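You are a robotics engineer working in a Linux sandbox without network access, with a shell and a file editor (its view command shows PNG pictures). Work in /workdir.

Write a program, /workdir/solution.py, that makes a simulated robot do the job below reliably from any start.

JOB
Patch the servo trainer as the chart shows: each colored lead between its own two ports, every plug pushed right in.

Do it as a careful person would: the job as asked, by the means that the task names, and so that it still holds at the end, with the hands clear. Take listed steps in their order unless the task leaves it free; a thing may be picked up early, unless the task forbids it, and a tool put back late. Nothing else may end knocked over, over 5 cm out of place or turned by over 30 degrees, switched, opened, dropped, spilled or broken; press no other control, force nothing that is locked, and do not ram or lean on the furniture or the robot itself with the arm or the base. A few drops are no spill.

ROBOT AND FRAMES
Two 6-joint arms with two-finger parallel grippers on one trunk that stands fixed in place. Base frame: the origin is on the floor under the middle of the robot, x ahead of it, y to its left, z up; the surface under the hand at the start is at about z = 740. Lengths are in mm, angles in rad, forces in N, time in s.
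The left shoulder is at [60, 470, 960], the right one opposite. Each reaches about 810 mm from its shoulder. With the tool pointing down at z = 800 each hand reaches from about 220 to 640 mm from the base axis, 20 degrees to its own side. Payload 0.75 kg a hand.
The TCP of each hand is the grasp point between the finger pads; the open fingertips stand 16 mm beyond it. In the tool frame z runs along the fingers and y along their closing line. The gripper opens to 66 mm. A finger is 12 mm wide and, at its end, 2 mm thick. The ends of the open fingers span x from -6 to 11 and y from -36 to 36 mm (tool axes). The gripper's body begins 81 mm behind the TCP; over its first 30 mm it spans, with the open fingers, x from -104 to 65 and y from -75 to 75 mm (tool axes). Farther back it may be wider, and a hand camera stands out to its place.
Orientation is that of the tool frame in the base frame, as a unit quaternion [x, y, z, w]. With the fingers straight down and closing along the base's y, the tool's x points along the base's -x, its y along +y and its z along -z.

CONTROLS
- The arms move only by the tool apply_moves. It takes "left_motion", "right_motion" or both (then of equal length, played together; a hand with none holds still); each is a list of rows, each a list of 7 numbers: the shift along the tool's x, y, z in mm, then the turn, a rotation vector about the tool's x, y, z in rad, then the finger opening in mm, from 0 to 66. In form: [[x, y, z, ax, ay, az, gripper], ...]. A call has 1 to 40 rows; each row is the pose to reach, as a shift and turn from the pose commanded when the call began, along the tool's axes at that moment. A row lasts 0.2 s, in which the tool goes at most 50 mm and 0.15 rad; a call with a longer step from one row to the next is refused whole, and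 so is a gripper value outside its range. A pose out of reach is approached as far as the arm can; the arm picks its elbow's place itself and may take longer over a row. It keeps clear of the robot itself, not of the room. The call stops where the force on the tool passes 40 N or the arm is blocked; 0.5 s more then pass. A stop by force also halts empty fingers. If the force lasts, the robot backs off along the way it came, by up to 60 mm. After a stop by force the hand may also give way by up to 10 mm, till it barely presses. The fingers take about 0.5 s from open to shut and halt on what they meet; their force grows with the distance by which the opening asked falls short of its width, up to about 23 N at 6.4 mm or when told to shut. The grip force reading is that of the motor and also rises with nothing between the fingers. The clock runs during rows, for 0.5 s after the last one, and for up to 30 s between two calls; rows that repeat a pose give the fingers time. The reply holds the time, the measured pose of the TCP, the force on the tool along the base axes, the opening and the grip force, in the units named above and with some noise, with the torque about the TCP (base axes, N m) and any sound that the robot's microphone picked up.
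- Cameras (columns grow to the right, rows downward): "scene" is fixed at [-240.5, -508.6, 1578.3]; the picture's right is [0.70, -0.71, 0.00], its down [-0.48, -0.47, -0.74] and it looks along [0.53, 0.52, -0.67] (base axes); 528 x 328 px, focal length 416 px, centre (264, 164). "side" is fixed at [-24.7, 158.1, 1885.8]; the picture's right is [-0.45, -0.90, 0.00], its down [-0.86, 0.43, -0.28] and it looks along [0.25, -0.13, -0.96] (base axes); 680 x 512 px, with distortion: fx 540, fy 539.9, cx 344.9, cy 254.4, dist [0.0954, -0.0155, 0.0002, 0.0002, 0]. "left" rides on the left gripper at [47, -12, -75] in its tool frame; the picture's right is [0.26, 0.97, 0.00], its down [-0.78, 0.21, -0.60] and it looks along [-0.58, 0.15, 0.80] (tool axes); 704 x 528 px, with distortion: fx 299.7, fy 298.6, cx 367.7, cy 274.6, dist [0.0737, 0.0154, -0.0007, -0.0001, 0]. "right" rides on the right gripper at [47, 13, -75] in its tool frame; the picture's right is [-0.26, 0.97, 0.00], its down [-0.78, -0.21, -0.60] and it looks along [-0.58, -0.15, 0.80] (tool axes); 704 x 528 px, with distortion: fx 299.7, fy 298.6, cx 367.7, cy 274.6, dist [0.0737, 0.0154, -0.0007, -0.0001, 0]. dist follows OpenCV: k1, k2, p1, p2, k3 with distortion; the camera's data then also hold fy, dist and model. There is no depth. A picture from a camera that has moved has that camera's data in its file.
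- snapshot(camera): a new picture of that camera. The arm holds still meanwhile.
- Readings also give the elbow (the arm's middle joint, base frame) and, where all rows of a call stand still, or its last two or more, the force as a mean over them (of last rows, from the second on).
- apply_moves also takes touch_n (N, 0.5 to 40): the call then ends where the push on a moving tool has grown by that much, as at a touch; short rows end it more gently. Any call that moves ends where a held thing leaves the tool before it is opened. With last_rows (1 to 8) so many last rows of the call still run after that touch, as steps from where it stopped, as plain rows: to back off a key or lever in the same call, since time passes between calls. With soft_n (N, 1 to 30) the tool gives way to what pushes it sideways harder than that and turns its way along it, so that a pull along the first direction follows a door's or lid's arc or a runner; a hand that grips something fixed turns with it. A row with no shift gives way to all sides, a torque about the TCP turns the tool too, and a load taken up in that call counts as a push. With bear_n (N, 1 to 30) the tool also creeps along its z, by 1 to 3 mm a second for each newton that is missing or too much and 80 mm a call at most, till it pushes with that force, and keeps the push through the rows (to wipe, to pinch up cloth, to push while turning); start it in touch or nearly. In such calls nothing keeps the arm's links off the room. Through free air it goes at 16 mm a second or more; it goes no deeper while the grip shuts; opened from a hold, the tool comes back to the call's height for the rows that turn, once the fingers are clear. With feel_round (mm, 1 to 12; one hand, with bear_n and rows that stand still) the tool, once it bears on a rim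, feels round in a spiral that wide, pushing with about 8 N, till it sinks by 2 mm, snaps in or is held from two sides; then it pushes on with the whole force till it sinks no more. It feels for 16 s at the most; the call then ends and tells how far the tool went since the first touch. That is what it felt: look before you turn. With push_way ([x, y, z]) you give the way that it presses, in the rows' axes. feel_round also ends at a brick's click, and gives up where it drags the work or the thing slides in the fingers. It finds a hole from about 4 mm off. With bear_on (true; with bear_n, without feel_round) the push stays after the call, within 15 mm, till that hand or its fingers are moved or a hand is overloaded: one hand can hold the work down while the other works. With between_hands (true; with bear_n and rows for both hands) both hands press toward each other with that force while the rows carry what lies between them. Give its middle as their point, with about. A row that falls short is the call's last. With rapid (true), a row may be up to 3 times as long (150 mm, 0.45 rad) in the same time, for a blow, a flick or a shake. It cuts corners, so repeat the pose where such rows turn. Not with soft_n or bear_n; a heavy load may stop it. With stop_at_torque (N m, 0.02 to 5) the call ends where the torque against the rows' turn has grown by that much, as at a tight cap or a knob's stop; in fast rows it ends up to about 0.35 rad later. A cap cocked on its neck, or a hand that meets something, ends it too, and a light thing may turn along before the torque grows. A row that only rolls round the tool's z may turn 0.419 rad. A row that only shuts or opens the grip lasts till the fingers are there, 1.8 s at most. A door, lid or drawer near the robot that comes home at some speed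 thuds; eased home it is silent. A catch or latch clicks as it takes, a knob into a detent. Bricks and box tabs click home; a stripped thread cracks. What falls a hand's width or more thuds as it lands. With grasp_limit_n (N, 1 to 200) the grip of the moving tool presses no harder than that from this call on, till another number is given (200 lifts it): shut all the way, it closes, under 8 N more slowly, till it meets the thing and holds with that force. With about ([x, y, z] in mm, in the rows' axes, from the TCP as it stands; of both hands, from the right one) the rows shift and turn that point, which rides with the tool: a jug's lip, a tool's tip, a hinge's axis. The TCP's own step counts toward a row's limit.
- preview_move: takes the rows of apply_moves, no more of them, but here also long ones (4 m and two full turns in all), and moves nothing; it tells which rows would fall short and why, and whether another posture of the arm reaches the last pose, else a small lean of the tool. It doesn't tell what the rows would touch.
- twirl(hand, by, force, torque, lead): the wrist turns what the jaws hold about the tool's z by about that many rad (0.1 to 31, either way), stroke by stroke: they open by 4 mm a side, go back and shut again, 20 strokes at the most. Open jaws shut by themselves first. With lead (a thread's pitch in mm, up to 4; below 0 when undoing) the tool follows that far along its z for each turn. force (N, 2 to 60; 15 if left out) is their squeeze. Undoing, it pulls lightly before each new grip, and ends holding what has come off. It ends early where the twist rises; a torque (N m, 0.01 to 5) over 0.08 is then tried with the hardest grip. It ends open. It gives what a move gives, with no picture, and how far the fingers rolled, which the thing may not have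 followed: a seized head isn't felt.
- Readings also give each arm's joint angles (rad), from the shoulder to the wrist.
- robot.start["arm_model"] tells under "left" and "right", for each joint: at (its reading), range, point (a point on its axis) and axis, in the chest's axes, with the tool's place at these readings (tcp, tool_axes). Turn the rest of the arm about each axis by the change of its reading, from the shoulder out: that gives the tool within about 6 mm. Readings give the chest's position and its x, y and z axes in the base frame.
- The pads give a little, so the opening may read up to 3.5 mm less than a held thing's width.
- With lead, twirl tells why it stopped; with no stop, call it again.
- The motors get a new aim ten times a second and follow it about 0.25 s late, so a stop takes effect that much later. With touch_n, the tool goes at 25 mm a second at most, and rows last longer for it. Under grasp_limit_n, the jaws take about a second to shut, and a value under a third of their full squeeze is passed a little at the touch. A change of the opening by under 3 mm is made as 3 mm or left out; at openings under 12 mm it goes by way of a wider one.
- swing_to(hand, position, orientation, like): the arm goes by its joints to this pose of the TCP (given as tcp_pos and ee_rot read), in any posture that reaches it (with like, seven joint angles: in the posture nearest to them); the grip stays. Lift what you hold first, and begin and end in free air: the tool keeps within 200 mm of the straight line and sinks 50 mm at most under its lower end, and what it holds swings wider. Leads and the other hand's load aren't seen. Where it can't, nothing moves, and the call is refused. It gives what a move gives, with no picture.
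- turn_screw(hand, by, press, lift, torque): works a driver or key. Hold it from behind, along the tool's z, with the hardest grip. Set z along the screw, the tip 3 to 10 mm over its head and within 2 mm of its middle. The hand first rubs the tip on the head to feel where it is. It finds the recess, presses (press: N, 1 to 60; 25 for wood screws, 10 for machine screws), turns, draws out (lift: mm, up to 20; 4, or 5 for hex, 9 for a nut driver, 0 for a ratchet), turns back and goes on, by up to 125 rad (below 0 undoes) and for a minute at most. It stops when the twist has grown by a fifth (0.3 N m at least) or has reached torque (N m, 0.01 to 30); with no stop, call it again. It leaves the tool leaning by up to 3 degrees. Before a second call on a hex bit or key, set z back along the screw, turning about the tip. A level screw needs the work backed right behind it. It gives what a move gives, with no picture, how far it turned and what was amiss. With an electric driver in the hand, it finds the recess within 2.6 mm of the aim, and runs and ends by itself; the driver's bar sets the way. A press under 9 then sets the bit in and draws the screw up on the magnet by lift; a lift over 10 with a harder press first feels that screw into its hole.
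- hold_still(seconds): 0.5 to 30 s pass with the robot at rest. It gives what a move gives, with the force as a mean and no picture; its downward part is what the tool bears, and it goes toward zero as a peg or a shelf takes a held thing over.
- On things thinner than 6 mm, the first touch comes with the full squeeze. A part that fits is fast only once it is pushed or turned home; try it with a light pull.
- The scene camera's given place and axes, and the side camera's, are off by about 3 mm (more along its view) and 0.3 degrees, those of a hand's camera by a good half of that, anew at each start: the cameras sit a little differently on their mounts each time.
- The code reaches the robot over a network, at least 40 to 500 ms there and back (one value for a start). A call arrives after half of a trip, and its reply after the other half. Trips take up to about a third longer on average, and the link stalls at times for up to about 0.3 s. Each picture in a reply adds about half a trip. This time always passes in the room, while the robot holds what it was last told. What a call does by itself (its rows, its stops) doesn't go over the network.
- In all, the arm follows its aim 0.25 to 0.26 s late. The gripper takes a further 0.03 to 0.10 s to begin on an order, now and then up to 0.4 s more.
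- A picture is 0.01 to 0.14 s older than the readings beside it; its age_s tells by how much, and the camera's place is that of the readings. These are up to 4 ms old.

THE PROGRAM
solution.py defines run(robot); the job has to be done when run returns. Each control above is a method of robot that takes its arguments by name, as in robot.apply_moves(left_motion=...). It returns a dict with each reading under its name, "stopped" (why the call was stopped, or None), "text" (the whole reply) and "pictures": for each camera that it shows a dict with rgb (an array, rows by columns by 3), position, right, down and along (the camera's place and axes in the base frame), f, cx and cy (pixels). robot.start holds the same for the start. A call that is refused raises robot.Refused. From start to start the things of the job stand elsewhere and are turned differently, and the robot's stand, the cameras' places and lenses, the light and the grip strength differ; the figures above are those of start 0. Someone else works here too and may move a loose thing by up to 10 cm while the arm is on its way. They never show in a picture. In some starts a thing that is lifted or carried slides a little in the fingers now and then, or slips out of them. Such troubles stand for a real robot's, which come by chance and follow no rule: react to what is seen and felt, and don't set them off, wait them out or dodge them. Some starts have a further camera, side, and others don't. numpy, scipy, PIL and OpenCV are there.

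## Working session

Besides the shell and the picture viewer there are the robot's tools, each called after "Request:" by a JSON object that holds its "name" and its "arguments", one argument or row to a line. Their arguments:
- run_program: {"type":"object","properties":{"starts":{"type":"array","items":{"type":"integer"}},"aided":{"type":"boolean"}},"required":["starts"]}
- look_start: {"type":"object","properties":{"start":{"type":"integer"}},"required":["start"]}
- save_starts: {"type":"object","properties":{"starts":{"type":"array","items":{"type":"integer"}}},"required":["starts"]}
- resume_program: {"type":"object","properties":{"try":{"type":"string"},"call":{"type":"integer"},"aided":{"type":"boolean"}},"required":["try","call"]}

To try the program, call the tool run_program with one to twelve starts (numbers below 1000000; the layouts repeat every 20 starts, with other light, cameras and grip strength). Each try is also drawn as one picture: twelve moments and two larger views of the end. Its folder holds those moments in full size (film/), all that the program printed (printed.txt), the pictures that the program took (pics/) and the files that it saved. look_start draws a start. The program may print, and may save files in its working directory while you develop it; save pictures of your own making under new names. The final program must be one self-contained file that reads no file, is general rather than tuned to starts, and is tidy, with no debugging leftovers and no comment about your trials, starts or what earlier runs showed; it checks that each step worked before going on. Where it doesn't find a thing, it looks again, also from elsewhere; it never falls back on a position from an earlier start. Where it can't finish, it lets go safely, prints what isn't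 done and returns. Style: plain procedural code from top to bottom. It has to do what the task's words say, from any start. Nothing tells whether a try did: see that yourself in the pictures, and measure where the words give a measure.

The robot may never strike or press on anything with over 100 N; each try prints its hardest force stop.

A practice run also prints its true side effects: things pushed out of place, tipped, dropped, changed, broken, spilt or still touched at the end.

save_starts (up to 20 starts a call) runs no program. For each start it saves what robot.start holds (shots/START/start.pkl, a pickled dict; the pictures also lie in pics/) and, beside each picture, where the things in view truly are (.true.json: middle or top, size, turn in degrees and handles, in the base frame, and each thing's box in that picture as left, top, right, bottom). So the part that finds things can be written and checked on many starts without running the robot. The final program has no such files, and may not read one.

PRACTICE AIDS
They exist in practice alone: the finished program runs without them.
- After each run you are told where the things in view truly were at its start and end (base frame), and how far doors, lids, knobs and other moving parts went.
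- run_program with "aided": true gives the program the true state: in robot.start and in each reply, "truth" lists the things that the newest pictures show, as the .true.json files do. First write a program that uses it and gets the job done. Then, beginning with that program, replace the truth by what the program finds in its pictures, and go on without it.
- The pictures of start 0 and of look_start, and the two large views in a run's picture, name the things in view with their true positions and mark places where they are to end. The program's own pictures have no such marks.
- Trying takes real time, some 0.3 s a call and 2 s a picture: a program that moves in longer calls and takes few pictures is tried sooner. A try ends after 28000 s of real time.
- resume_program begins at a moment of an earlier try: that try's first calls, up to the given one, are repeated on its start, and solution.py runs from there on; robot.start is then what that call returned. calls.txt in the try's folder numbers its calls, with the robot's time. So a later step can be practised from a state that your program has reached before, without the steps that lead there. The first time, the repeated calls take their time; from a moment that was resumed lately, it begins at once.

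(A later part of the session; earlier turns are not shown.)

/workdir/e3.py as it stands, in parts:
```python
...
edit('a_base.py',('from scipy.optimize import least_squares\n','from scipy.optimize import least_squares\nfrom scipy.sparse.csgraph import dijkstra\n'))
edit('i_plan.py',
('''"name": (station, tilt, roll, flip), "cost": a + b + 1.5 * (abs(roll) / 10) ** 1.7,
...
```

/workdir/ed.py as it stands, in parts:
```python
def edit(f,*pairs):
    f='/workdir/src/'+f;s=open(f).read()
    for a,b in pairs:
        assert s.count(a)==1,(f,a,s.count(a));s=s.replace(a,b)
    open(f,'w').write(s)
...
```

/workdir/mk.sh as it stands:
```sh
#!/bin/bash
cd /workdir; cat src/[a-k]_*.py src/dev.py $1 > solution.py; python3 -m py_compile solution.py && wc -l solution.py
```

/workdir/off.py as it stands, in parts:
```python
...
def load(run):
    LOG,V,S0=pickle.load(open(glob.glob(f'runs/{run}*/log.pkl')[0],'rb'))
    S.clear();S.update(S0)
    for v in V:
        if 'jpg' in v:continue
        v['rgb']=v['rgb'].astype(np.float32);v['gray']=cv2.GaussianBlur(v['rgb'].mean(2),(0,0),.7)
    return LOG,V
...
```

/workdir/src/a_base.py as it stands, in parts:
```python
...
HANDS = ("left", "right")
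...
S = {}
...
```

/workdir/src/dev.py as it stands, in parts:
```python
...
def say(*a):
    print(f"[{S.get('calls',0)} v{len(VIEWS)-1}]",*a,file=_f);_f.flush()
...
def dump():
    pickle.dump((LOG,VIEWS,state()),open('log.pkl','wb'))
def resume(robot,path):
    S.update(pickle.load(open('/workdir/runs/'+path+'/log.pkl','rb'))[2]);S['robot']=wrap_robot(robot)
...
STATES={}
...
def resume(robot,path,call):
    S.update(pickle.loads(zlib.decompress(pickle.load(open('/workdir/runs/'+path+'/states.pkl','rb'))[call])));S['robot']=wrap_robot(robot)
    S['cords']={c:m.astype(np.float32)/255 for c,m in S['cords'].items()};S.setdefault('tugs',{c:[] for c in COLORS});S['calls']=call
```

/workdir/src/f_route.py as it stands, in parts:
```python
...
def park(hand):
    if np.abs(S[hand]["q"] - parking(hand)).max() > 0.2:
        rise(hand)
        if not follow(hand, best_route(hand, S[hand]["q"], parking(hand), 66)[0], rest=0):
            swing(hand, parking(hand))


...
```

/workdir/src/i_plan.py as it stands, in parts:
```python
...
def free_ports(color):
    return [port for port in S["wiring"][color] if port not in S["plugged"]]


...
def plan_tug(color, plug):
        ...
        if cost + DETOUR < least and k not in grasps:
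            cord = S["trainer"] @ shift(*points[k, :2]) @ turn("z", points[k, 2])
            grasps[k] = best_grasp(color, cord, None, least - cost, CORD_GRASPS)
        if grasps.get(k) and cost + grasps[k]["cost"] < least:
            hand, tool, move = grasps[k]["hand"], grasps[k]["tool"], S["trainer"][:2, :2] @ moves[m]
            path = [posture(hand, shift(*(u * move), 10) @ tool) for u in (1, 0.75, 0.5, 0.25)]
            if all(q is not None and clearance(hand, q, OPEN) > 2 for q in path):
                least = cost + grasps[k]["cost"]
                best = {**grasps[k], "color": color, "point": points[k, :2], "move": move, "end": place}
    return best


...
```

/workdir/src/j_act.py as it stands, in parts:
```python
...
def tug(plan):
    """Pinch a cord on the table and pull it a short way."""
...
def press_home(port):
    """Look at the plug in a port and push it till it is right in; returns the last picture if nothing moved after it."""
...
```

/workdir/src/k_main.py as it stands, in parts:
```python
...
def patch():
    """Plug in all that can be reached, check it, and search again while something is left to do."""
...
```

```bash
cd /workdir; cat src/j_act.py src/k_main.py
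```

```text
# ---------------------------------------------------------------- taking and laying down

LIFT = 65.0


def hover(job):
    """Go over the job's plug and look at it closely; the job takes the grasp that suits what is seen."""
    color = job["plug"]["color"]
    for _ in range(3):
        hand, before = job["hand"], job["plug"]["pose"]
        if not travel(hand, posture(hand, shift(0, 0, HOVER) @ job["tool"]), OPEN):
            return False
        view = look(hand)
        note_table(view)
        seen = [plug for plug in lying(color) if plug["view"] is view and apart(plug["pose"], before) < 70]
        if not seen:
            say("not seen from hover")  #D
            S["lying"] = [plug for plug in S["lying"] if plug["color"] != color or apart(plug["pose"], before) > 1]
            S["phantoms"][color].append(before)
            return False
        plug = min(seen, key=lambda plug: apart(plug["pose"], before))
        best = best_grasp(color, plug["pose"], job["port"])
        same = best and best_grasp(color, plug["pose"], job["port"], best["cost"] + 3, [job["grasp"]], [hand])
        say("hover", where(plug["pose"]), brief(plug), best and (best["grasp"]["name"], round(best["cost"], 1)), bool(same))  #D
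        if best is None:
            return False
        job.update(same or best, plug=plug)
        if same and apart(plug["pose"], before) < 20 and plug["pose"][:3, 0] @ before[:3, 0] > 0.9:
            return True
    return False


def holding(hand):
    return abs(S[hand]["opening"] - S[hand]["width"]) < 2


def pick_up(job):
    """Close the fingers on the job's plug and lift it."""
    hand, tool = job["hand"], job["tool"]
    S[hand]["width"] = 2 * (BODY_R if job["grasp"]["station"] < BODY_HALF else PIN_R) - 1
    steer(hand, [shift(0, 0, height) @ tool for height in (20, 8, 3, 0)])
    miss = apart(hand_pose(hand), tool)
    if miss < 4:
        set_grip(hand, 0)
    say("grip", (inv(levelled(job["plug"]["pose"])) @ hand_pose(hand) @ inv(job["grasp"]["tool"]))[:3, 3], S[hand]["opening"], S[hand]["force"])  #D
    S[hand]["held"] = pinched(inv(hand_pose(hand)) @ levelled(job["plug"]["pose"]))
    if holding(hand):
        forget(job["plug"])
        go(hand, shift(0, 0, HOVER) @ tool, 8, rest=0)
        go(hand, shift(0, 0, LIFT) @ tool, 10, rest=0)
    return holding(hand)


def let_go(hand):
    """Open the fingers where they are and draw the hand up."""
    relax(hand)
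    set_grip(hand, OPEN)
    go(hand, shift(0, 0, 30) @ hand_pose(hand), 8, rest=0)
    rise(hand)


def carry_to(hand, tool):
    q = posture(hand, tool)
    if q is not None:
        follow(hand, best_route(hand, S[hand]["q"], q, OPEN, 22, S[hand]["held"])[0])
    return q is not None and holding(hand) and apart(hand_pose(hand), tool) < 10


def lay_down(job):
    """Lay the held plug on a free spot, or else back where it came from; returns the place."""
    hand, held = job["hand"], S[job["hand"]]["held"]
    tool = best_spot(hand, held, job)
    for tool in ([] if tool is None else [tool]) + [job["tool"]]:
        say("lay down at", where(tool @ held))  #D
        if holding(hand) and carry_to(hand, shift(0, 0, HOVER) @ tool):
            steer(hand, [shift(0, 0, height) @ tool for height in (10, 0)])
            break
    place = local(hand_pose(hand))[:2, 3]
    let_go(hand)
    return place


def tug(plan):
    """Pinch a cord on the table and pull it a short way."""
    hand, color, point = plan["hand"], plan["color"], plan["point"]
    say("TUG", color, point, plan["move"], plan["end"], hand, plan["grasp"]["name"], round(plan["cost"], 1))  #D
    S["tugs"][color].append(point)
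    if not travel(hand, posture(hand, shift(0, 0, HOVER) @ plan["tool"]), plan["grasp"]["opening"]):
        return
    note_table(look(hand))
    offsets = cord_points(color)[:, :2] - point
    offset = min(offsets, key=np.linalg.norm, default=np.full(2, np.inf))
    say("cord offset", offset)  #D
    if np.linalg.norm(offset) < 15:
        tool = shift(*(S["trainer"][:2, :2] @ offset)) @ plan["tool"]
        steer(hand, [shift(0, 0, height) @ tool for height in (20, 8, 3, 0)])
        set_grip(hand, 0)
        say("pinched", S[hand]["opening"], (inv(tool) @ hand_pose(hand))[:3, 3], S[hand]["force"])  #D
        for move, height in (((0, 0), 15), (plan["move"], 15), (plan["move"], 5)):
            if not go(hand, shift(*move, height) @ tool, 8, rest=0):
                break
        say("pulled", S[hand]["opening"], S[hand]["force"])  #D
        let_go(hand)


# ---------------------------------------------------------------- plugging in

HOME, STAYS, PUSH_Z = 30.0, 12.3, -2.5
FACE_AIMS = ((0, 1), (0, 1), (0, 1), (2, 1), (-2, 1), (0, 3.5), (0, -1.5), (2.5, -1), (2.5, 3), (-2.5, 3), (-2.5, -1),
             (0, -3.5), (4, 1), (0, 5.5), (-4, 1))
WIGGLE = np.array([(0, 0)] * 3 + [(0, -2), (1.5, 0), (0, 2), (-1.5, 0)] * 4)


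def check_grip(view, color):
    """Measure anew how the plug sits in the fingers; False if it cannot be made out."""
    hand = view["hand"]
    tool, held = true_pose(hand, view["q"]), S[hand]["held"]

    def worth(fit):
        return fit["hits"] + fit["ends"] + fit["pin"] + fit["tip"]

    best = fit_plug(view, color, tool @ held, (2.0, 0.5, 1.0, 0.1, 0.04, 0.015), (8, 5, 4, 3, 2), 0.5)
    if best["rear"] < 5 or worth(best) < 45:
        starts = [tool @ held @ shift(x, 0, 0) @ turn("y", pitch) for x in range(-15, 16, 5) for pitch in range(-30, 31, 10)]
        fits = [fit_plug(view, color, start, (4.0, 0.5, 1.5, 0.1, 0.1, 0.015), (8, 4, 3, 2), 0.5) for start in starts]
        other = max(fits, key=lambda fit: worth(fit) - apart(fit["pose"] @ shift(PIN_TIP), best["pose"] @ shift(PIN_TIP)) / 3)
        say("   other", brief(other), worth(other), worth(best))  #D
        best = other if worth(other) > worth(best) + 8 else best
    change = untwist(inv(held) @ inv(tool) @ best["pose"])  #D
    say("grip check", brief(best), worth(best), change[:3], np.degrees(change[3:]), "tip", carry(inv(held) @ inv(tool) @ best["pose"], [PIN_TIP, 0, 0]) - [PIN_TIP, 0, 0])  #D
    if worth(best) < 22:
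        return False
    S[hand]["held"] = inv(tool) @ best["pose"]
    return True


def ring_in(view, port):
    """A port's pose, shifted along the face till its ring matches the picture."""
    angles, shifted = np.arange(40) * np.pi / 20, np.zeros(3)
    outs = np.c_[0 * angles, np.cos(angles), np.sin(angles)]
    for span in (6, 4, 2, 2):
        uv, left, up = project(view, carry(port_pose(port), RING_R * outs + shifted + 0.1 * np.diag([0, 1, 1])[:, None]))
        inward = uv.mean(0) - uv
        inward /= np.linalg.norm(inward, axis=1)[:, None]
        offset, peak, level, ok = edge_search(view["gray"], uv, inward, span)
        ok &= (sample(view["clear"], uv, 0.0) > 0.99) & (peak > np.maximum(0.08 * level, 2.5))
        slope = 10 * np.c_[((left - uv) * inward).sum(1), ((up - uv) * inward).sum(1), 0.1 * np.ones(len(uv))]
        fit = least_squares(lambda x: np.r_[(slope @ x - offset)[ok], (x[:2] + shifted[1:]) * 0.3, x[2] * 3],
                            np.zeros(3), loss="cauchy", f_scale=span / 4)
        shifted[1:] += fit.x[:2]
    hits = (np.abs(fit.fun[:-3]) < 0.7).sum()
    say("ring", hits, shifted, round(fit.x[2], 1))  #D
    return port_pose(port) @ pose(pos=shifted * (hits >= 12))


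def socket_in(view, port):
    """A port's pose as a picture from above shows it; the picture also refines the calibration."""
    fit = track_trainer(view, inv(view["pose"]) @ S["trainer"], (6, 4, 3, 2, 2), (2.0, 0.006))
    if fit["hits"] > 120 and len(S["sights"]) < 45 and add_sight(view, fit):
        calibrate()
        place_view(view)
    socket = port_pose(port, view["pose"] @ fit["seen"] if fit["hits"] >= 60 and fit["share"] > 0.45 else None)
    say("socket", fit["hits"], round(fit["share"], 2), (inv(port_pose(port)) @ socket)[:3, 3])  #D
    return socket


def seated_depth(view, socket, color):
    """How deep the plug of this color sits in a port, or None if the picture shows none there."""
    fits = [fit_plug(view, color, socket @ shift(depth - PIN_TIP), (4.0, 0.5, 0.3, 0.15, 0.02, 0.02), (5, 3, 2, 2), 0.0)
            for depth in (30, 26, 22, 18, 14, 10)]
    best = max(fits, key=lambda fit: fit["hits"] + fit["ends"])
    depth = (inv(socket) @ best["pose"])[0, 3] + PIN_TIP
    say("seated", color, round(depth, 1), brief(best))  #D
    return depth if best["hits"] >= 12 and best["ends"] >= 3 and depth < HOME + 2.5 else None


def point_in(hand, socket, point):
    """Where a point that rides on the tool is in a port's frame."""
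    return (inv(socket) @ hand_pose(hand) @ point)[:3, 3]


def creep(hand, socket, point, aims, end, most, lead, run_up=4.0):
    """Creep along a port's axis till a point on the tool is at end; each stall brings the next aim and a harder push."""
    force, stalls, aims = 0.0, 0, np.array(aims, float)
    trace = []  #D
    for _ in range(50):
        before = point_in(hand, socket, point)
        if before[0] > end or stalls == len(aims):
            break
        goal = socket @ shift(before[0] + 2.5, *(aims[stalls] + lead)) @ inv(point)
        behind = joints_for(hand, pose(pos=socket[:3, 0] * -run_up) @ hand_pose(hand))
        moved = follow(hand, [joints_for(hand, goal)], push=socket[:3, 0] * force, origin=behind)
        after, load = point_in(hand, socket, point), np.linalg.norm(S[hand]["force"])
        trace.append(f"{force:.0f}:{after[0]:.1f},{after[1]:.1f},{after[2]:.1f}/{-S[hand]['force'] @ socket[:3, 0]:.0f}")  #D
        if not moved or "snap" in S["heard"] or np.linalg.norm(after[1:] - aims[stalls]) > 8:
            break
        lead[:] = np.clip(lead + 0.4 * (aims[stalls] - after[1:]), -4, 4)
        if after[0] < before[0] + 0.7:
            stalls += 1
            force = min(force + 3 * (load < 34), most)
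        elif after[0] > before[0] + 3:
            force = max(force - 4, 0)
    say("creep", S["heard"], " ".join(trace))  #D
    return point_in(hand, socket, point)


def feed(hand, socket, tip):
    """Find the hole with the held plug's tip and push the pin in as far as the grip can; False if it is not found."""
    lead = steer(hand, [socket @ shift(depth, *FACE_AIMS[0]) @ inv(tip) for depth in (-9, -6, -3.5)])
    if lead is None:
        return False
    lead = (lead @ socket[:3, :3])[1:]
    entry = creep(hand, socket, tip, FACE_AIMS, 7, 6, lead, 1.0)
    if entry[0] < 7 or not holding(hand):
        return False
    creep(hand, socket, tip, 0.6 * entry[1:] + WIGGLE[:10], HOME + 1, 18, lead)
    return True


def plug_in(job):
    """Carry the held plug to its port and put its pin in far enough to stay; True if it is likely to be there."""
    hand, color, port = job["hand"], job["plug"]["color"], job["port"]
    socket, way = port_pose(port), way_in(hand, S[hand]["held"], port)
    for depth in sorted({job["lane"] + PIN_TIP, GATE_DEPTH}):
        if not (way and carry_to(hand, tool_for(socket, S[hand]["held"], way[1], depth, 0, GATE_RISE))):
            return False
    for pitch in (0, -2, 0, -3.5):
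        check_grip(look(hand), color)
        way = way_in(hand, S[hand]["held"], port)
        if way is None or not holding(hand):
            return False
        steer(hand, [tool_for(socket, S[hand]["held"], way[1], depth, 0, above) for depth, above in ((-32, 6), (-14, 1))], 10)
        if not holding(hand):
            return False
        view = look(hand)
        check_grip(view, color)
        socket, tip = ring_in(view, port), S[hand]["held"] @ shift(PIN_TIP) @ turn("x", -way[1]) @ turn("y", pitch)
        if feed(hand, socket, tip):
            if "snap" in S["heard"]:
                S["snapped"].add(port)
                return True
            relax(hand)
            if (seated_depth(look(hand), socket, color) or point_in(hand, socket, tip)[0]) > STAYS:
                return True
        back = socket[:3, 0] * -(point_in(hand, socket, tip)[0] + 15)
        if not (holding(hand) and go(hand, pose(pos=back) @ hand_pose(hand), 4, rest=0) and holding(hand)):
            return True
        go(hand, tool_for(socket, S[hand]["held"], way[1], -45, 0, 15))
    return False


def pusher(tilt, roll):
    """The point of the tool that pushes a plug from behind: just over the front corners of the fingertips."""
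    return inv(turn("x", roll) @ tool_at([0, 0, PUSH_Z], 0, tilt) @ shift(3, 0, -16))


def push(hand, socket, point, depth):
    """Close the fingers loosely behind a plug's body and push ever harder till it snaps home or goes no farther."""
    rear, snapped = depth - PIN_TIP - BODY_HALF, False
    S["pushes"] += 1
    lead = steer(hand, [socket @ shift(rear - 5, 0, height) @ inv(point) for height in (30, 10, 3, 0)], 12)
    if lead is not None and np.hypot(*point_in(hand, socket, point)[1:]) < 3:
        set_grip(hand, 8)
        creep(hand, socket, point, WIGGLE * 0.6, HOME - PIN_TIP - BODY_HALF + 3, 42, (lead @ socket[:3, :3])[1:])
        snapped = "snap" in S["heard"]
        go(hand, pose(pos=socket[:3, 0] * -2) @ hand_pose(hand))
    set_grip(hand, OPEN)
    go(hand, shift(-4, 0, 30) @ hand_pose(hand), 8, rest=0)
    return snapped


def is_home(port, depth):
    return depth is not None and depth > HOME - (2.0 if port in S["snapped"] else 0.7)


def press_home(port):
    """Look at the plug in a port and push it till it is right in; returns the last picture if nothing moved after it."""
    socket, color, options, view, unseen = port_pose(port), S["plugged"][port], [], None, 0
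    for hand, tilt, roll in itertools.product(HANDS, (25, 32), (0, 10, -10, 20, -20)):
        point = pusher(tilt, roll)
        over, *low = (posture(hand, socket @ shift(x, 0, z) @ inv(point)) for x, z in ((-20, 95), (-55, 0), (-31, 0)))
        if over is not None and all(q is not None for q in low):
            cost = strain(low[1]) + abs(roll) / 10 + (tilt - 25) / 10 + 0.3 * np.abs(over - S[hand]["q"]).max()
            options.append([cost, hand, point, over])
    for attempt in range(6 if options else 0):
        option = min(options, key=lambda option: option[0])
        _, hand, point, over = option
        option[0] += 0.7 * attempt
        if not travel(hand, over, OPEN):
            continue
        view = look(hand)
        socket = socket_in(view, port)
        depth = seated_depth(view, socket, color)
        if depth is None:
            option[0] += 2
            unseen += 1
            if unseen == 3:
                del S["plugged"][port]
                S["snapped"].discard(port)
                break
        elif is_home(port, depth):
            S["home"].add(port)
            break
        elif push(hand, socket, point, depth):
            S["snapped"].add(port)
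            return None
    return view


# ---------------------------------------------------------------- the job

def forget_lead(color):
    S["lying"] = [plug for plug in S["lying"] if plug["color"] != color]
    S["cords"][color][:], S["phantoms"][color] = 0, []
    S["sought"].discard(color)


def do_job(job):
    """Take one plug to its port, or to a better place, and look at what that changed."""
    color, port = job["plug"]["color"], job["port"]
    place = local(job["plug"]["pose"])[:2, 3]
    say("JOB", color, where(job["plug"]["pose"]), "->", port, job["hand"], job["grasp"]["name"], round(job["cost"], 1), job["direct"], job["aside"], job["lane"])  #D
    if not hover(job):
        S["setbacks"].append(color)
        S["tried"].append((color, job["grasp"]["name"]))
        return place
    hand = job["hand"]
    if not pick_up(job):
        say("pick failed")  #D
        S["setbacks"].append(color)
        S["tried"].append((color, job["grasp"]["name"]))
        let_go(hand)
    elif job["direct"] and not job["aside"] and plug_in(job):
        S["plugged"][port] = color
        let_go(hand)
        if port not in S["snapped"]:
            press_home(port)
        place = job.get("end", (-130, PORT_Y[port]))
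    else:
        S["tried"].append((color, job["grasp"]["name"]))
        place = lay_down(job)
    forget_lead(color)
    return place


def check_all():
    """Look along the ports and push in whatever is not right in; again after any push."""
    for _ in range(3):
        view, pushes, S["home"] = None, S["pushes"], set()
        for port in sorted(S["plugged"]):
            if view and is_home(port, seated_depth(view, socket_in(view, port), S["plugged"][port])):
                S["home"].add(port)
            else:
                view = press_home(port)
        if S["pushes"] == pushes:
            break


def patch():
    """Plug in all that can be reached, check it, and search again while something is left to do."""
    for _ in range(3):
        for _ in range(40):
            job = next_job()
            plan = next_tug(job is None)
            if plan:
                tug(plan)
                forget_lead(plan["color"])
                place = plan["end"]
            elif job:
                place = do_job(job)
            else:
                break
            if len(S["plugged"]) < len(PORT_Y):
                note_table(look_at((place[0], place[1], 0), 330))
                search_table(place)
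        check_all()
        if len(S["home"]) == len(PORT_Y):
            return
        S["sought"] = set()
        search_table((-130, 0), everywhere=len(S["plugged"]) < len(PORT_Y))


def run(robot):
    S.update({"robot": robot, "aim known": None, "plugged": {}, "snapped": set(), "home": set(), "lying": [],
              "sought": set(), "tried": [], "setbacks": [], "pushes": 0,
              "tugs": {color: [] for color in COLORS}, "phantoms": {color: [] for color in COLORS},
              "cords": {color: np.zeros(MAP_X.shape, np.float32) for color in COLORS}})
    S["robot"] = wrap_robot(robot)  #D
    if not get_bearings(robot):
        print("Not done: the trainer was not found, so nothing is patched.")
        return
    S["wiring"] = read_chart()
    if S["wiring"]:
        search_table((-230, 400), everywhere=True)
        patch()
    for hand in HANDS:
        park(hand)
    if not S["wiring"]:
        print("Not done: the chart could not be read, so nothing is patched.")
        return
    undone = [f"{color} in port {port + 1}" for color in COLORS for port in S["wiring"][color] if port not in S["home"]]
    print("Not done: " + ", ".join(undone) + "." if undone else "All twelve plugs are right in.")
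```

```bash
cd /workdir; cat ed.py; cat > e4.py <<'EOF'
from ed import edit, between
edit('i_plan.py',('''best = {**grasps[k], "color": color, "point": points[k, :2], "move": move, "end": place}''',
'''best = {**grasps[k], "color": color, "point": points[k, :2], "move": move, "end": place, "lost": not plug}'''))
edit('k_main.py',('''def check_all():''','''def found_in_port(color):
    """Whether a plug that is missing from the table sits in one of its ports."""
    for port in free_ports(color):
        S["plugged"][port] = color
        press_home(port)
        if port in S["plugged"]:
            return True
    return False


def check_all():'''),
('''            if plan:
                tug(plan)
''','''            if plan:
                if not (plan["lost"] and found_in_port(plan["color"])):
                    tug(plan)
'''))
EOF
python3 e4.py; python3 - <<'EOF'
import pickle
for r in ('017_start46','017_start47'):
    print(r,sorted(pickle.load(open(f'/workdir/runs/{r}/states.pkl','rb'))))
EOF
cat > x.py <<'EOF'
def run(robot):
    try:
        resume(robot,'017_start46',65)
        patch()
        for hand in HANDS: park(hand)
    finally: dump();pickle.dump(STATES,open('states.pkl','wb'));say('END',S.get('t'),sorted(S['home']))
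EOF
./mk.sh x.py
```

```text
def edit(f,*pairs):
    f='/workdir/src/'+f;s=open(f).read()
    for a,b in pairs:
        assert s.count(a)==1,(f,a,s.count(a));s=s.replace(a,b)
    open(f,'w').write(s)
def between(f,a,b,new):
    f='/workdir/src/'+f;s=open(f).read();i=s.index(a);j=s.index(b,i) if b else len(s);open(f,'w').write(s[:i]+new+s[j:])
017_start46 [65, 139, 250, 321, 376, 449, 525, 547, 597, 668, 688, 798, 880, 931, 999, 1067]
017_start47 [93, 142, 193, 299, 319, 373, 424, 472, 530, 671, 693, 741, 761, 811, 908, 964, 1022]
1889 solution.py
```

Request:
{"name": "resume_program", "arguments": {
  "try": "017_start46",
  "call": 65
}}

```text
start 46: the program ran to its end; ended at 4111 s after 3165 calls; force stops 52, the hardest at 42 N; side effects: none; picture: runs/019_start46/film.png
truly, at the start (base frame, mm): red lead middle [272.0, 197.0, 743.0]; red plug middle [268.0, 350.0, 747.0], turned 173.0 degrees; red plug middle [275.0, 44.0, 747.0], turned 11.0 degrees; yellow lead middle [356.0, -301.0, 743.0]; yellow plug middle [331.0, -150.0, 747.0], turned -180.0 degrees; yellow plug middle [383.0, -451.0, 747.0], turned 180.0 degrees; blue lead middle [288.0, -203.0, 743.0]; blue plug middle [289.0, -49.0, 747.0], turned 173.0 degrees; blue plug middle [295.0, -355.0, 747.0], turned 10.0 degrees; black lead middle [356.0, 302.0, 743.0]; black plug middle [371.0, 454.0, 747.0], turned 1.0 degrees; black plug middle [332.0, 151.0, 747.0], turned 164.0 degrees; green lead middle [418.0, -113.0, 743.0]; green plug middle [385.0, 148.0, 747.0], turned 178.0 degrees; green plug middle [453.0, -373.0, 747.0], turned 178.0 degrees; orange lead middle [479.0, 89.0, 743.0]
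truly, at the end (base frame, mm): red lead middle [423.0, 273.0, 778.0]; red plug middle [513.0, 308.0, 787.0], turned 95.0 degrees; red plug middle [512.0, 238.0, 787.0], turned 137.0 degrees; yellow lead middle [423.0, 116.0, 778.0]; yellow plug middle [513.0, 148.0, 787.0], turned -91.0 degrees; yellow plug middle [512.0, 78.0, 787.0], turned 100.0 degrees; blue lead middle [489.0, -84.0, 791.0]; blue plug middle [513.0, -13.0, 787.0], turned 91.0 degrees; blue plug middle [513.0, -83.0, 787.0], turned 95.0 degrees; black lead middle [484.0, -152.0, 780.0]; black plug middle [513.0, -198.0, 787.0], turned 90.0 degrees; black plug middle [508.0, -128.0, 787.0], turned 90.0 degrees; green lead middle [398.0, -91.0, 769.0]; green plug middle [513.0, 32.0, 787.0], turned -87.0 degrees; green plug middle [513.0, -243.0, 787.0], turned -99.0 degrees; orange lead middle [381.0, -45.0, 756.0]
```

```bash
cd /workdir; cat runs/019_start46/printed.txt; grep -v -E "creep|ring |socket|grip check|other|seated|hover" runs/019_start46/log.txt | cut -c1-170 | head -230
```

```text
[65 v-1] TUG orange [ -25.5 -165.5] [-200.    -0.1] [-120.4 -196.7] right (0, 5, -10, 0) 13.4
[65 v-1] travel failed -14.759620385432612
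[69 v0] cord offset [0.  1.5]
[74 v0] pinched 3.0 [-0.4 -1.4 -1.8] [-8.7 -6.8  4.2]
[77 v0] pulled 2.9 [ 3.1 -2.6 15.5]
[95 v6] search done; missing set()
[95 v6] JOB green (-68,-374,7.0,-83) -> 10 right (-3, 25, 10, 0) 1.8 True False -107.0
[104 v7] grip [1.3 1.4 1.8] 13.1 [-3.4 -2.3  4.4]
[147 v10] search done; missing set()
[147 v10] JOB green (-132,135,6.9,98) -> 5 left (-3, 25, 0, 0) 2.4 True False -107.0
[154 v11] grip [ 2.2 -0.9 -0.4] 12.9 [  9.  -12.   -0.9]
[227 v17] search done; missing set()
[227 v17] JOB orange (-72,407,7.1,90) -> 2 left (-3, 25, 0, 0) 0.0 True False -107.0
[234 v18] grip [ 0.4 -0.3  0. ] 13.0 [-4.   1.3  5.7]
[294 v22] STOP stopped in row 2 (left hand): the force on the tool passed its limit at 40 N (the readings are from after the stop); the commanded pose is now the measured
[327 v23] STOP stopped in row 2 (left hand): the force on the tool passed its limit at 40 N (the readings are from after the stop); the commanded pose is now the measured
[356 v25] search done; missing set()
[356 v25] JOB orange (-167,-269,7.0,-60) -> 11 right (-3, 25, 0, 0) 0.8 True False -107.0
[363 v26] grip [ 0.5 -0.5 -0.3] 12.7 [-0.4  0.1  5.7]
[403 v29] search done; missing set()
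[403 v29] JOB red (-250,329,7.1,92) -> 0 left (-3, 25, 0, 0) 1.0 True False -107.0
[412 v30] grip [-0.1 -0.  -0.3] 13.0 [ 1.  -2.   4.3]
[453 v33] search done; missing set()
[453 v33] JOB red (-225,137,7.0,-119) -> 1 left (-3, 25, 0, 0) 0.1 True False -107.0
[460 v34] grip [0.7 0.5 0.3] 12.7 [-3.7  3.9  4.8]
[497 v37] search done; missing set()
[497 v37] JOB blue (-226,-354,6.8,-88) -> 7 right (-3, 25, 0, 0) 1.8 True False -107.0
[506 v38] grip [ 0.1 -1.1  0.3] 12.7 [0.2 1.7 4.3]
[548 v41] search done; missing set()
[548 v41] JOB blue (-246,44,7.0,133) -> 6 right (-3, 25, 0, 0) 5.4 True False -107.0
[555 v42] grip [0.1 0.1 0.3] 12.7 [ -6.6 -12.5   4.1]
[598 v45] search done; missing set()
[598 v45] JOB yellow (-226,-176,7.0,108) -> 3 right (-3, 25, 0, 0) 10.0 False False -107.0
[605 v46] grip [-0.  -0.1 -0.1] 12.9 [-5.1 -5.8  5.7]
[607 v46] lay down at (-190,40,8.0,60)
[618 v47] search done; missing set()
[618 v47] JOB yellow (-188,39,6.9,61) -> 3 left (-3, 25, -10, 0) 1.7 True False -107.0
[625 v48] grip [-1.3 -0.3  0. ] 13.3 [-5.  11.   3.1]
[667 v51] search done; missing set()
[667 v51] JOB yellow (-219,-28,6.9,-120) -> 4 left (4, 25, 0, 0) 1.4 True False -107.0
[676 v52] grip [1.3 1.6 0.2] 12.9 [-1.7  4.6  3.5]
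[737 v57] search done; missing set()
[737 v57] JOB black (-186,149,7.0,-98) -> 9 left (-3, 25, 0, 180) 10.0 False False -157.0
[744 v58] grip [ 0.6  2.  -0.1] 12.7 [-4.6  6.3  5. ]
[746 v58] lay down at (-190,40,8.0,-0)
[756 v59] search done; missing set()
[756 v59] JOB black (-189,47,7.0,4) -> 9 right (-3, 25, 0, 0) 1.4 True False -157.0
[765 v61] search done; missing set()
[765 v61] JOB black (-189,47,7.1,4) -> 9 right (-3, 25, 10, 0) 1.6 True False -157.0
[830 v89] search done; missing {'black'}
[830 v89] JOB black (-129,219,7.0,76) -> 8 left (-9, 25, 0, 0) 12.1 False False -107.0
[837 v90] grip [-0.   0.7 -0.1] 12.7 [-4.   2.1  6.4]
[839 v90] lay down at (-190,80,8.0,60)
[850 v92] search done; missing set()
[850 v92] JOB black (-187,81,7.0,61) -> 9 right (4, 25, 0, 0) 2.0 True False -107.0
[859 v93] grip [-0.1  2.3  0.5] 13.1 [ 1.8  3.9 10.6]
[902 v96] search done; missing set()
[902 v96] JOB black (-189,-187,7.0,107) -> 8 right (4, 25, 0, 0) 1.0 True False -107.0
[909 v97] grip [ 0.5 -1.4  1.5] 14.7 [2.  0.3 7.6]
[913 v98] lay down at (-135,-120,8.0,-0)
[922 v99] search done; missing set()
[922 v99] JOB black (-146,-121,7.0,24) -> 8 right (-3, 25, -10, 0) 1.5 True False -107.0
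[929 v100] grip [ 0.  -0.9  0.1] 14.6 [-0.6 -0.1  2.7]
[984 v107] search done; missing set()
[984 v107] JOB black (-39,-121,7.0,164) -> 8 right (32, 25, 0, 180) 17.0 False False -107.0
[988 v109] search done; missing set()
[988 v109] JOB black (-35,-125,7.1,162) -> 8 right (-3, 25, 20, 180) 18.3 False False -107.0
[1016 v122] travel failed -2.0766095174723205
[1050 v137] search done; missing {'black'}
[1056 v140] TUG black [ -69. -110.] [-114.8  -96.6] [-133.7 -165.8] right (0, 20, 0, 0) 11.5
[1058 v141] cord offset [ 1.5 -3. ]
[1063 v141] pinched 2.3 [-2.2  0.8 -0.9] [-5.8 -6.7  4.7]
[1066 v141] pulled 2.3 [14.5  2.   4.6]
[1072 v142] search done; missing set()
[1072 v142] JOB black (-139,-209,7.0,103) -> 8 right (4, 25, 10, 0) 6.5 True False -107.0
[1080 v144] grip [ 0.  -4.9  6.3] 23.3 [ 4.2  0.9 13.5]
[1080 v144] pick failed
[1086 v145] search done; missing set()
[1086 v145] JOB black (-142,-211,7.0,-72) -> 8 right (-3, 25, -10, 0) 6.2 True False -107.0
[1092 v146] grip [-0.7  2.2  3.4] 22.4 [-6.8 -7.7 11.8]
[1092 v146] pick failed
[1102 v149] search done; missing set()
[1102 v149] JOB black (-144,-211,7.0,-70) -> 8 right (4, 25, 10, 0) 6.4 True False -107.0
[1110 v153] search done; missing set()
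[1110 v153] JOB black (-143,-212,7.0,107) -> 8 right (-9, 25, -10, 0) 6.2 True False -107.0
[1120 v155] grip [1.8 3.6 1.6] 12.9 [ 5.  -1.1  6.4]
[1218 v164] search done; missing set()
[1218 v164] JOB black (-48,-136,7.0,150) -> 8 right (-9, 25, 10, 180) 18.4 False False -107.0
[1224 v167] search done; missing set()
[1224 v167] JOB black (-49,-140,7.0,160) -> 8 right (-3, 25, 10, 180) 16.6 False False -107.0
[1252 v180] travel failed -1.8324518418411344
[1290 v195] search done; missing {'black'}
[1296 v198] TUG black [ -39. -140.] [-140.9  -51.5] [-123.2 -163.8] right (0, 5, 10, 180) 12.2
[1298 v199] cord offset [0.  1.5]
[1303 v199] pinched 12.9 [-4.6  2.7 -7.5] [ 3.1  0.7 16.3]
[1306 v199] pulled 12.7 [1.7 2.5 8.1]
[1312 v200] search done; missing set()
[1312 v200] JOB black (-139,-149,7.0,-24) -> 8 right (-3, 15, 0, 0) 2.0 True False -107.0
[1319 v201] grip [-0.3  0.3 -0.2] 12.7 [-0.7  1.3  5.8]
[1368 v209] search done; missing set()
[1368 v209] TUG black [ -37.5 -167. ] [-140.9  -51.6] [-112.5 -183.6] right (0, 5, -10, 0) 12.2
[1368 v209] travel failed -4.427075287036317
[1372 v210] cord offset [-10.5  -6. ]
[1377 v210] pinched 0.0 [-0.9 -3.1 -1.6] [-4.3 -6.6  4.3]
[1379 v210] STOP stopped in row 7 (right hand): the force on the tool passed its limit at 40 N (the readings are from after the stop); the commanded pose is now the measu
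[1379 v210] pulled 0.0 [ 3.4 -1.7 -7.6]
[1390 v213] search done; missing set()
[1390 v213] JOB black (-31,-120,7.0,83) -> 8 right (-3, 15, -10, 0) 5.1 True False -107.0
[1390 v213] travel failed -9.121249860405797
[1401 v215] grip [-4.3  3.3 11.9] 2.6 [-0.9 -1.2 13.6]
[1401 v215] pick failed
[1407 v216] search done; missing set()
[1407 v216] JOB black (-27,-114,7.0,92) -> 8 right (-3, 15, -20, 0) 18.3 False False -107.0
[1407 v216] travel failed -9.282246359393064
[1416 v217] grip [-0.3 -3.   3.5] 13.7 [-2.5 -0.3  9.8]
[1418 v217] pick failed
[1425 v219] search done; missing set()
[1425 v219] JOB black (-29,-122,7.0,93) -> 8 right (-9, 25, -20, 0) 17.9 False False -107.0
[1425 v219] travel failed -8.255243226185854
[1434 v220] grip [ 0.9 -0.9  1. ] 13.3 [2.1 2.1 6.7]
[1436 v220] lay down at (-135,-120,8.0,90)
[1445 v221] search done; missing set()
[1445 v221] JOB black (-134,-126,7.0,136) -> 8 right (-3, 15, 0, 0) 2.0 True False -107.0
[1451 v222] grip [-1.6 -3.  12.1] 23.1 [ 5.5  0.1 23.6]
[1451 v222] pick failed
[1457 v223] search done; missing set()
[1457 v223] JOB black (-137,-124,7.0,135) -> 8 right (4, 25, -10, 0) 2.5 True False -107.0
[1464 v224] grip [ 1.5 -1.4  0.9] 13.3 [3.7 2.2 7.8]
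[1529 v228] STOP stopped in row 2 (right hand): the force on the tool passed its limit at 40 N (the readings are from after the stop); the commanded pose is now the measu
[1590 v231] STOP stopped in row 2 (right hand): the force on the tool passed its limit at 40 N (the readings are from after the stop); the commanded pose is now the measu
[1616 v232] STOP stopped in row 2 (right hand): the force on the tool passed its limit at 40 N (the readings are from after the stop); the commanded pose is now the measu
[1630 v233] STOP stopped in row 2 (right hand): the held thing left the tool; the commanded pose is now the measured one []
[1652 v237] STOP stopped in row 4 (right hand): the held thing left the tool; the commanded pose is now the measured one []
[1675 v237] STOP stopped in row 2 (right hand): the force on the tool passed its limit at 40 N (the readings are from after the stop); the commanded pose is now the measu
[1705 v238] STOP stopped in row 1 (right hand): the force on the tool passed its limit at 40 N (the readings are from after the stop); the commanded pose is now the measu
[1706 v238] STOP stopped (right hand): the held thing left the tool; the commanded pose is now the measured one []
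[1734 v239] STOP stopped in row 2 (right hand): the force on the tool passed its limit at 40 N (the readings are from after the stop); the commanded pose is now the measu
[1781 v241] STOP stopped in row 1 (right hand): the held thing left the tool; the commanded pose is now the measured one []
[1841 v243] STOP stopped in row 2 (right hand): the force on the tool passed its limit at 40 N (the readings are from after the stop); the commanded pose is now the measu
[1883 v248] STOP stopped in row 2 (right hand): the force on the tool passed its limit at 40 N (the readings are from after the stop); the commanded pose is now the measu
[1910 v249] STOP stopped in row 2 (right hand): the force on the tool passed its limit at 40 N (the readings are from after the stop); the commanded pose is now the measu
[1937 v250] STOP stopped in row 2 (right hand): the force on the tool passed its limit at 40 N (the readings are from after the stop); the commanded pose is now the measu
[1939 v250] STOP stopped in row 2 (right hand): the held thing left the tool; the commanded pose is now the measured one []
[1969 v251] STOP stopped in row 2 (right hand): the force on the tool passed its limit at 40 N (the readings are from after the stop); the commanded pose is now the measu
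[1997 v252] STOP stopped in row 2 (right hand): the force on the tool passed its limit at 40 N (the readings are from after the stop); the commanded pose is now the measu
[2028 v253] STOP stopped in row 2 (right hand): the force on the tool passed its limit at 42 N (the readings are from after the stop); the commanded pose is now the measu
[2068 v257] STOP stopped in row 2 (right hand): the force on the tool passed its limit at 40 N (the readings are from after the stop); the commanded pose is now the measu
[2097 v258] STOP stopped in row 2 (right hand): the force on the tool passed its limit at 40 N (the readings are from after the stop); the commanded pose is now the measu
[2129 v260] search done; missing set()
[2169 v264] STOP stopped in row 2 (right hand): the force on the tool passed its limit at 40 N (the readings are from after the stop); the commanded pose is now the measu
[2199 v265] STOP stopped in row 2 (right hand): the force on the tool passed its limit at 40 N (the readings are from after the stop); the commanded pose is now the measu
[2221 v266] STOP stopped in row 2 (right hand): the force on the tool passed its limit at 40 N (the readings are from after the stop); the commanded pose is now the measu
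[2248 v267] STOP stopped in row 2 (right hand): the force on the tool passed its limit at 40 N (the readings are from after the stop); the commanded pose is now the measu
[2273 v268] STOP stopped in row 2 (right hand): the force on the tool passed its limit at 40 N (the readings are from after the stop); the commanded pose is now the measu
[2301 v269] STOP stopped in row 2 (right hand): the force on the tool passed its limit at 40 N (the readings are from after the stop); the commanded pose is now the measu
[2344 v273] STOP stopped in row 2 (right hand): the force on the tool passed its limit at 40 N (the readings are from after the stop); the commanded pose is now the measu
[2374 v274] STOP stopped in row 2 (right hand): the force on the tool passed its limit at 40 N (the readings are from after the stop); the commanded pose is now the measu
[2402 v275] STOP stopped in row 2 (right hand): the force on the tool passed its limit at 40 N (the readings are from after the stop); the commanded pose is now the measu
[2430 v276] STOP stopped in row 1 (right hand): the force on the tool passed its limit at 40 N (the readings are from after the stop); the commanded pose is now the measu
[2462 v277] STOP stopped in row 2 (right hand): the force on the tool passed its limit at 40 N (the readings are from after the stop); the commanded pose is now the measu
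[2525 v282] STOP stopped in row 2 (right hand): the force on the tool passed its limit at 40 N (the readings are from after the stop); the commanded pose is now the measu
[2552 v283] STOP stopped in row 2 (right hand): the force on the tool passed its limit at 40 N (the readings are from after the stop); the commanded pose is now the measu
[2581 v284] STOP stopped in row 2 (right hand): the force on the tool passed its limit at 40 N (the readings are from after the stop); the commanded pose is now the measu
[2612 v285] STOP stopped in row 2 (right hand): the force on the tool passed its limit at 40 N (the readings are from after the stop); the commanded pose is now the measu
[2639 v286] STOP stopped in row 2 (right hand): the force on the tool passed its limit at 40 N (the readings are from after the stop); the commanded pose is now the measu
[2666 v287] STOP stopped in row 2 (right hand): the force on the tool passed its limit at 40 N (the readings are from after the stop); the commanded pose is now the measu
[2670 v287] search done; missing set()
[2705 v291] STOP stopped in row 2 (right hand): the force on the tool passed its limit at 40 N (the readings are from after the stop); the commanded pose is now the measu
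[2736 v292] STOP stopped in row 2 (right hand): the force on the tool passed its limit at 41 N (the readings are from after the stop); the commanded pose is now the measu
[2763 v293] STOP stopped in row 2 (right hand): the force on the tool passed its limit at 40 N (the readings are from after the stop); the commanded pose is now the measu
[2790 v294] STOP stopped in row 2 (right hand): the force on the tool passed its limit at 40 N (the readings are from after the stop); the commanded pose is now the measu
[2822 v295] STOP stopped in row 2 (right hand): the force on the tool passed its limit at 40 N (the readings are from after the stop); the commanded pose is now the measu
[2852 v296] STOP stopped in row 2 (right hand): the force on the tool passed its limit at 40 N (the readings are from after the stop); the commanded pose is now the measu
[2895 v300] STOP stopped in row 2 (right hand): the force on the tool passed its limit at 41 N (the readings are from after the stop); the commanded pose is now the measu
[2922 v301] STOP stopped in row 2 (right hand): the force on the tool passed its limit at 40 N (the readings are from after the stop); the commanded pose is now the measu
[2923 v301] STOP stopped (right hand): the held thing left the tool; the commanded pose is now the measured one []
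[2956 v302] STOP stopped in row 2 (right hand): the force on the tool passed its limit at 40 N (the readings are from after the stop); the commanded pose is now the measu
[2983 v303] STOP stopped in row 2 (right hand): the force on the tool passed its limit at 40 N (the readings are from after the stop); the commanded pose is now the measu
[3013 v304] STOP stopped in row 2 (right hand): the force on the tool passed its limit at 40 N (the readings are from after the stop); the commanded pose is now the measu
[3043 v305] STOP stopped in row 2 (right hand): the force on the tool passed its limit at 40 N (the readings are from after the stop); the commanded pose is now the measu
[3080 v309] STOP stopped in row 2 (right hand): the force on the tool passed its limit at 40 N (the readings are from after the stop); the commanded pose is now the measu
[3107 v310] STOP stopped in row 2 (right hand): the force on the tool passed its limit at 40 N (the readings are from after the stop); the commanded pose is now the measu
[3165 v312] STOP stopped in row 2 (right hand): the force on the tool passed its limit at 40 N (the readings are from after the stop); the commanded pose is now the measu
[3193 v313] STOP stopped in row 2 (right hand): the force on the tool passed its limit at 40 N (the readings are from after the stop); the commanded pose is now the measu
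[3224 v314] STOP stopped in row 2 (right hand): the force on the tool passed its limit at 40 N (the readings are from after the stop); the commanded pose is now the measu
[3228 v314] search done; missing set()
[3230 v314] END 4110.6 [0, 1, 2, 3, 4, 5, 6, 7, 9, 10, 11]
```

View /workdir/runs/019_start46/film.png

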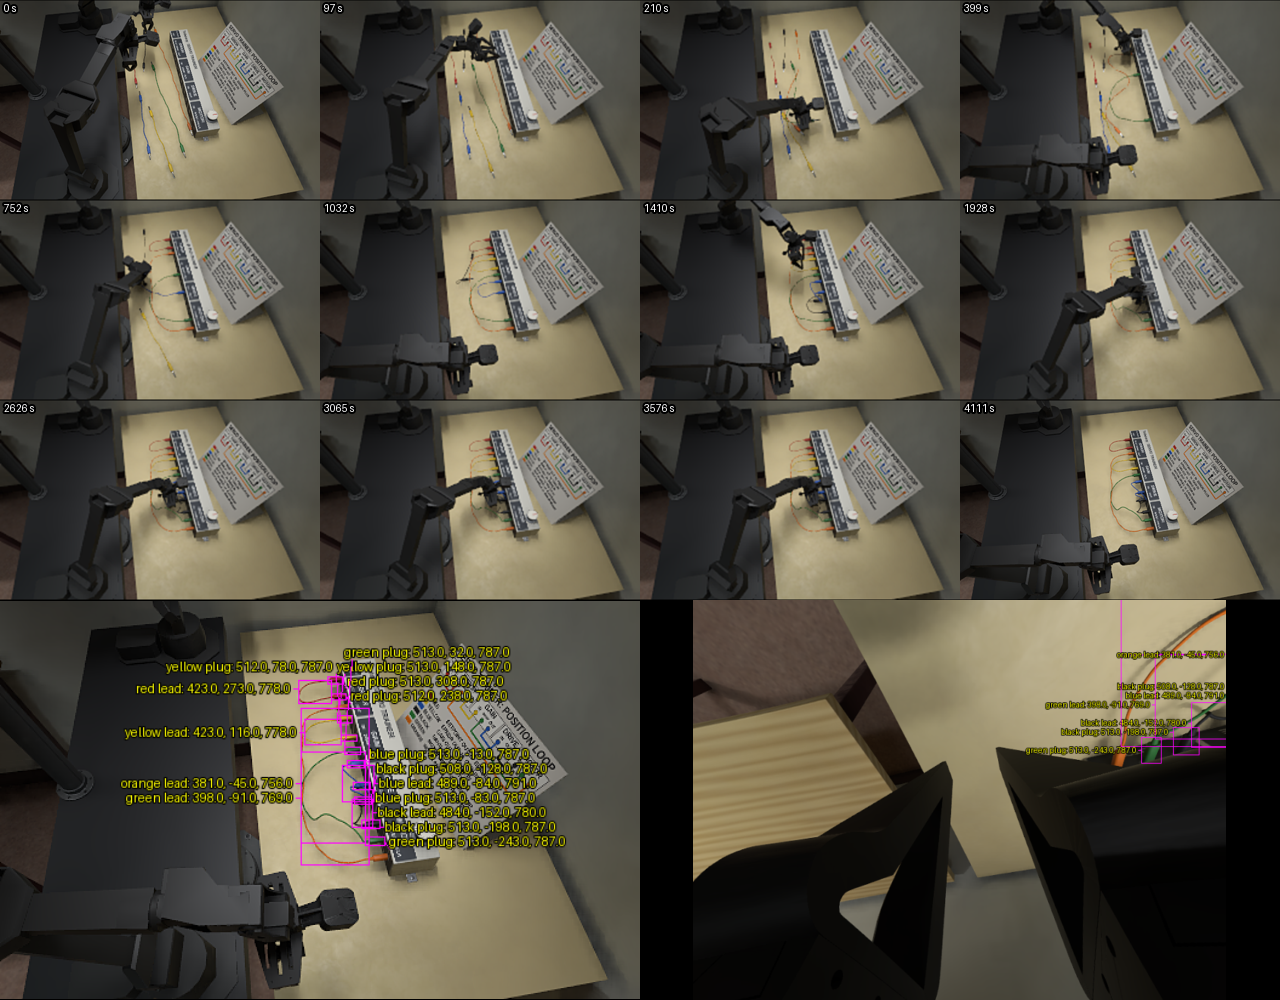

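```bash
cd /workdir; cat sh.py; python3 sh.py 019_start46 '96,97,98,99,100,101,102,103,104,105,106,107' 4; grep -E "^\[(9[0-9][0-9]) " runs/019_start46/log.txt | cut -c1-400
```

```text
exec(open('off.py').read())
LOG,V=load(sys.argv[1]);ks=eval(sys.argv[2]);n=int(sys.argv[3]) if len(sys.argv)>3 else 3
ims=[]
for k in ks:
    im=u8(get(V,k)['rgb'],.7).copy();cv2.putText(im,f"{k%len(V)} {V[k]['hand'][0]} c{V[k]['call']}",(5,25),0,.8,(255,0,255),2);ims.append(im)
w=min(704,1600//n);mont(ims,n,'v/a.png',(w,w*3//4))
[902 v96] search done; missing set()
[902 v96] JOB black (-189,-187,7.0,107) -> 8 right (4, 25, 0, 0) 1.0 True False -107.0
[904 v97] hover (-191,-186,7.3,111) h24 s0.51 e15 r6 p8 t1 ((4, 25, 0, 0), np.float32(1.0)) True
[909 v97] grip [ 0.5 -1.4  1.5] 14.7 [2.  0.3 7.6]
[913 v98]    other h8 s0.21 e6 r5 p8 t5 27 12
[913 v98] grip check h8 s0.21 e6 r5 p8 t5 27 [1.4 0.1 0.6] [  1.1 -28.6   0.2] tip [-4.4  0.1 23.1]
[913 v98] lay down at (-135,-120,8.0,-0)
[922 v99] search done; missing set()
[922 v99] JOB black (-146,-121,7.0,24) -> 8 right (-3, 25, -10, 0) 1.5 True False -107.0
[924 v100] hover (-146,-120,7.2,29) h27 s0.66 e14 r7 p2 t0 ((-3, 25, -10, 0), np.float64(1.6)) True
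[929 v100] grip [ 0.  -0.9  0.1] 14.6 [-0.6 -0.1  2.7]
[933 v101]    other h5 s0.16 e4 r1 p8 t4 21 11
[933 v101] grip check h5 s0.16 e4 r1 p8 t4 21 [ 9.4  0.1 -0.1] [ 0.2 -8.8  0.2] tip [8.8 0.2 7.1]
[936 v102]    other h11 s0.34 e9 r1 p8 t4 32 12
[936 v102] grip check h11 s0.34 e9 r1 p8 t4 32 [ 4.9  0.1 -0.4] [-0.8 -8.3  0.3] tip [4.5 0.4 6.4]
[936 v102] ring 30 [0.  0.4 0.2] 0.0
[947 v102] creep  0:-3.2,1.1,0.4/10 0:-2.2,0.3,1.2/1 0:-0.6,1.2,3.2/4 0:-0.1,1.9,-0.4/5 3:3.1,-1.4,1.4/4 0:3.5,-0.5,-2.2/12 3:6.9,-2.2,2.3/5 0:7.1,-0.8,-0.9/13
[970 v102] creep  0:8.3,-0.4,-1.5/14 0:8.8,-0.3,-1.0/10 3:10.3,-0.5,-0.6/13 3:11.1,0.3,0.2/13 3:11.7,0.5,1.0/16 6:15.7,-0.9,2.0/9 2:15.1,-0.9,-0.2/16 5:16.7,-0.5,0.1/16 5:17.9,2.1,0.9/18 5:19.0,1.3,-0.3/16 5:18.6,0.1,-3.5/17 8:20.7,0.4,-1.6/18 8:21.2,1.2,-1.2/22 11:21.7,0.9,-0.9/20 14:23.4,-0.4,-0.5/17 14:25.2,-1.4,0.1/26 14:26.6,-0.6,-0.2/27 14:26.9,-0.5,-0.4/28 17:28.0,-0.1,-3.2/31 17:30.1,-1.0,
[972 v103] seated black 17.1 h18 s0.62 e11 r9 p1 t0
[978 v104] socket 273 0.84 [ 0.2 -0.1 -0. ]
[978 v104] seated black 27.0 h8 s0.17 e6 r0 p5 t4
[980 v105] socket 279 0.88 [0.2 0.  0. ]
[980 v105] seated black 19.7 h6 s0.17 e6 r0 p8 t1
[982 v106] socket 269 0.85 [ 0.5  0.1 -0.1]
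[982 v106] seated black 20.8 h8 s0.18 e6 r0 p8 t3
[984 v107] search done; missing set()
[984 v107] JOB black (-39,-121,7.0,164) -> 8 right (32, 25, 0, 180) 17.0 False False -107.0
[986 v108] not seen from hover
[988 v109] search done; missing set()
[988 v109] JOB black (-35,-125,7.1,162) -> 8 right (-3, 25, 20, 180) 18.3 False False -107.0
[990 v110] not seen from hover
```

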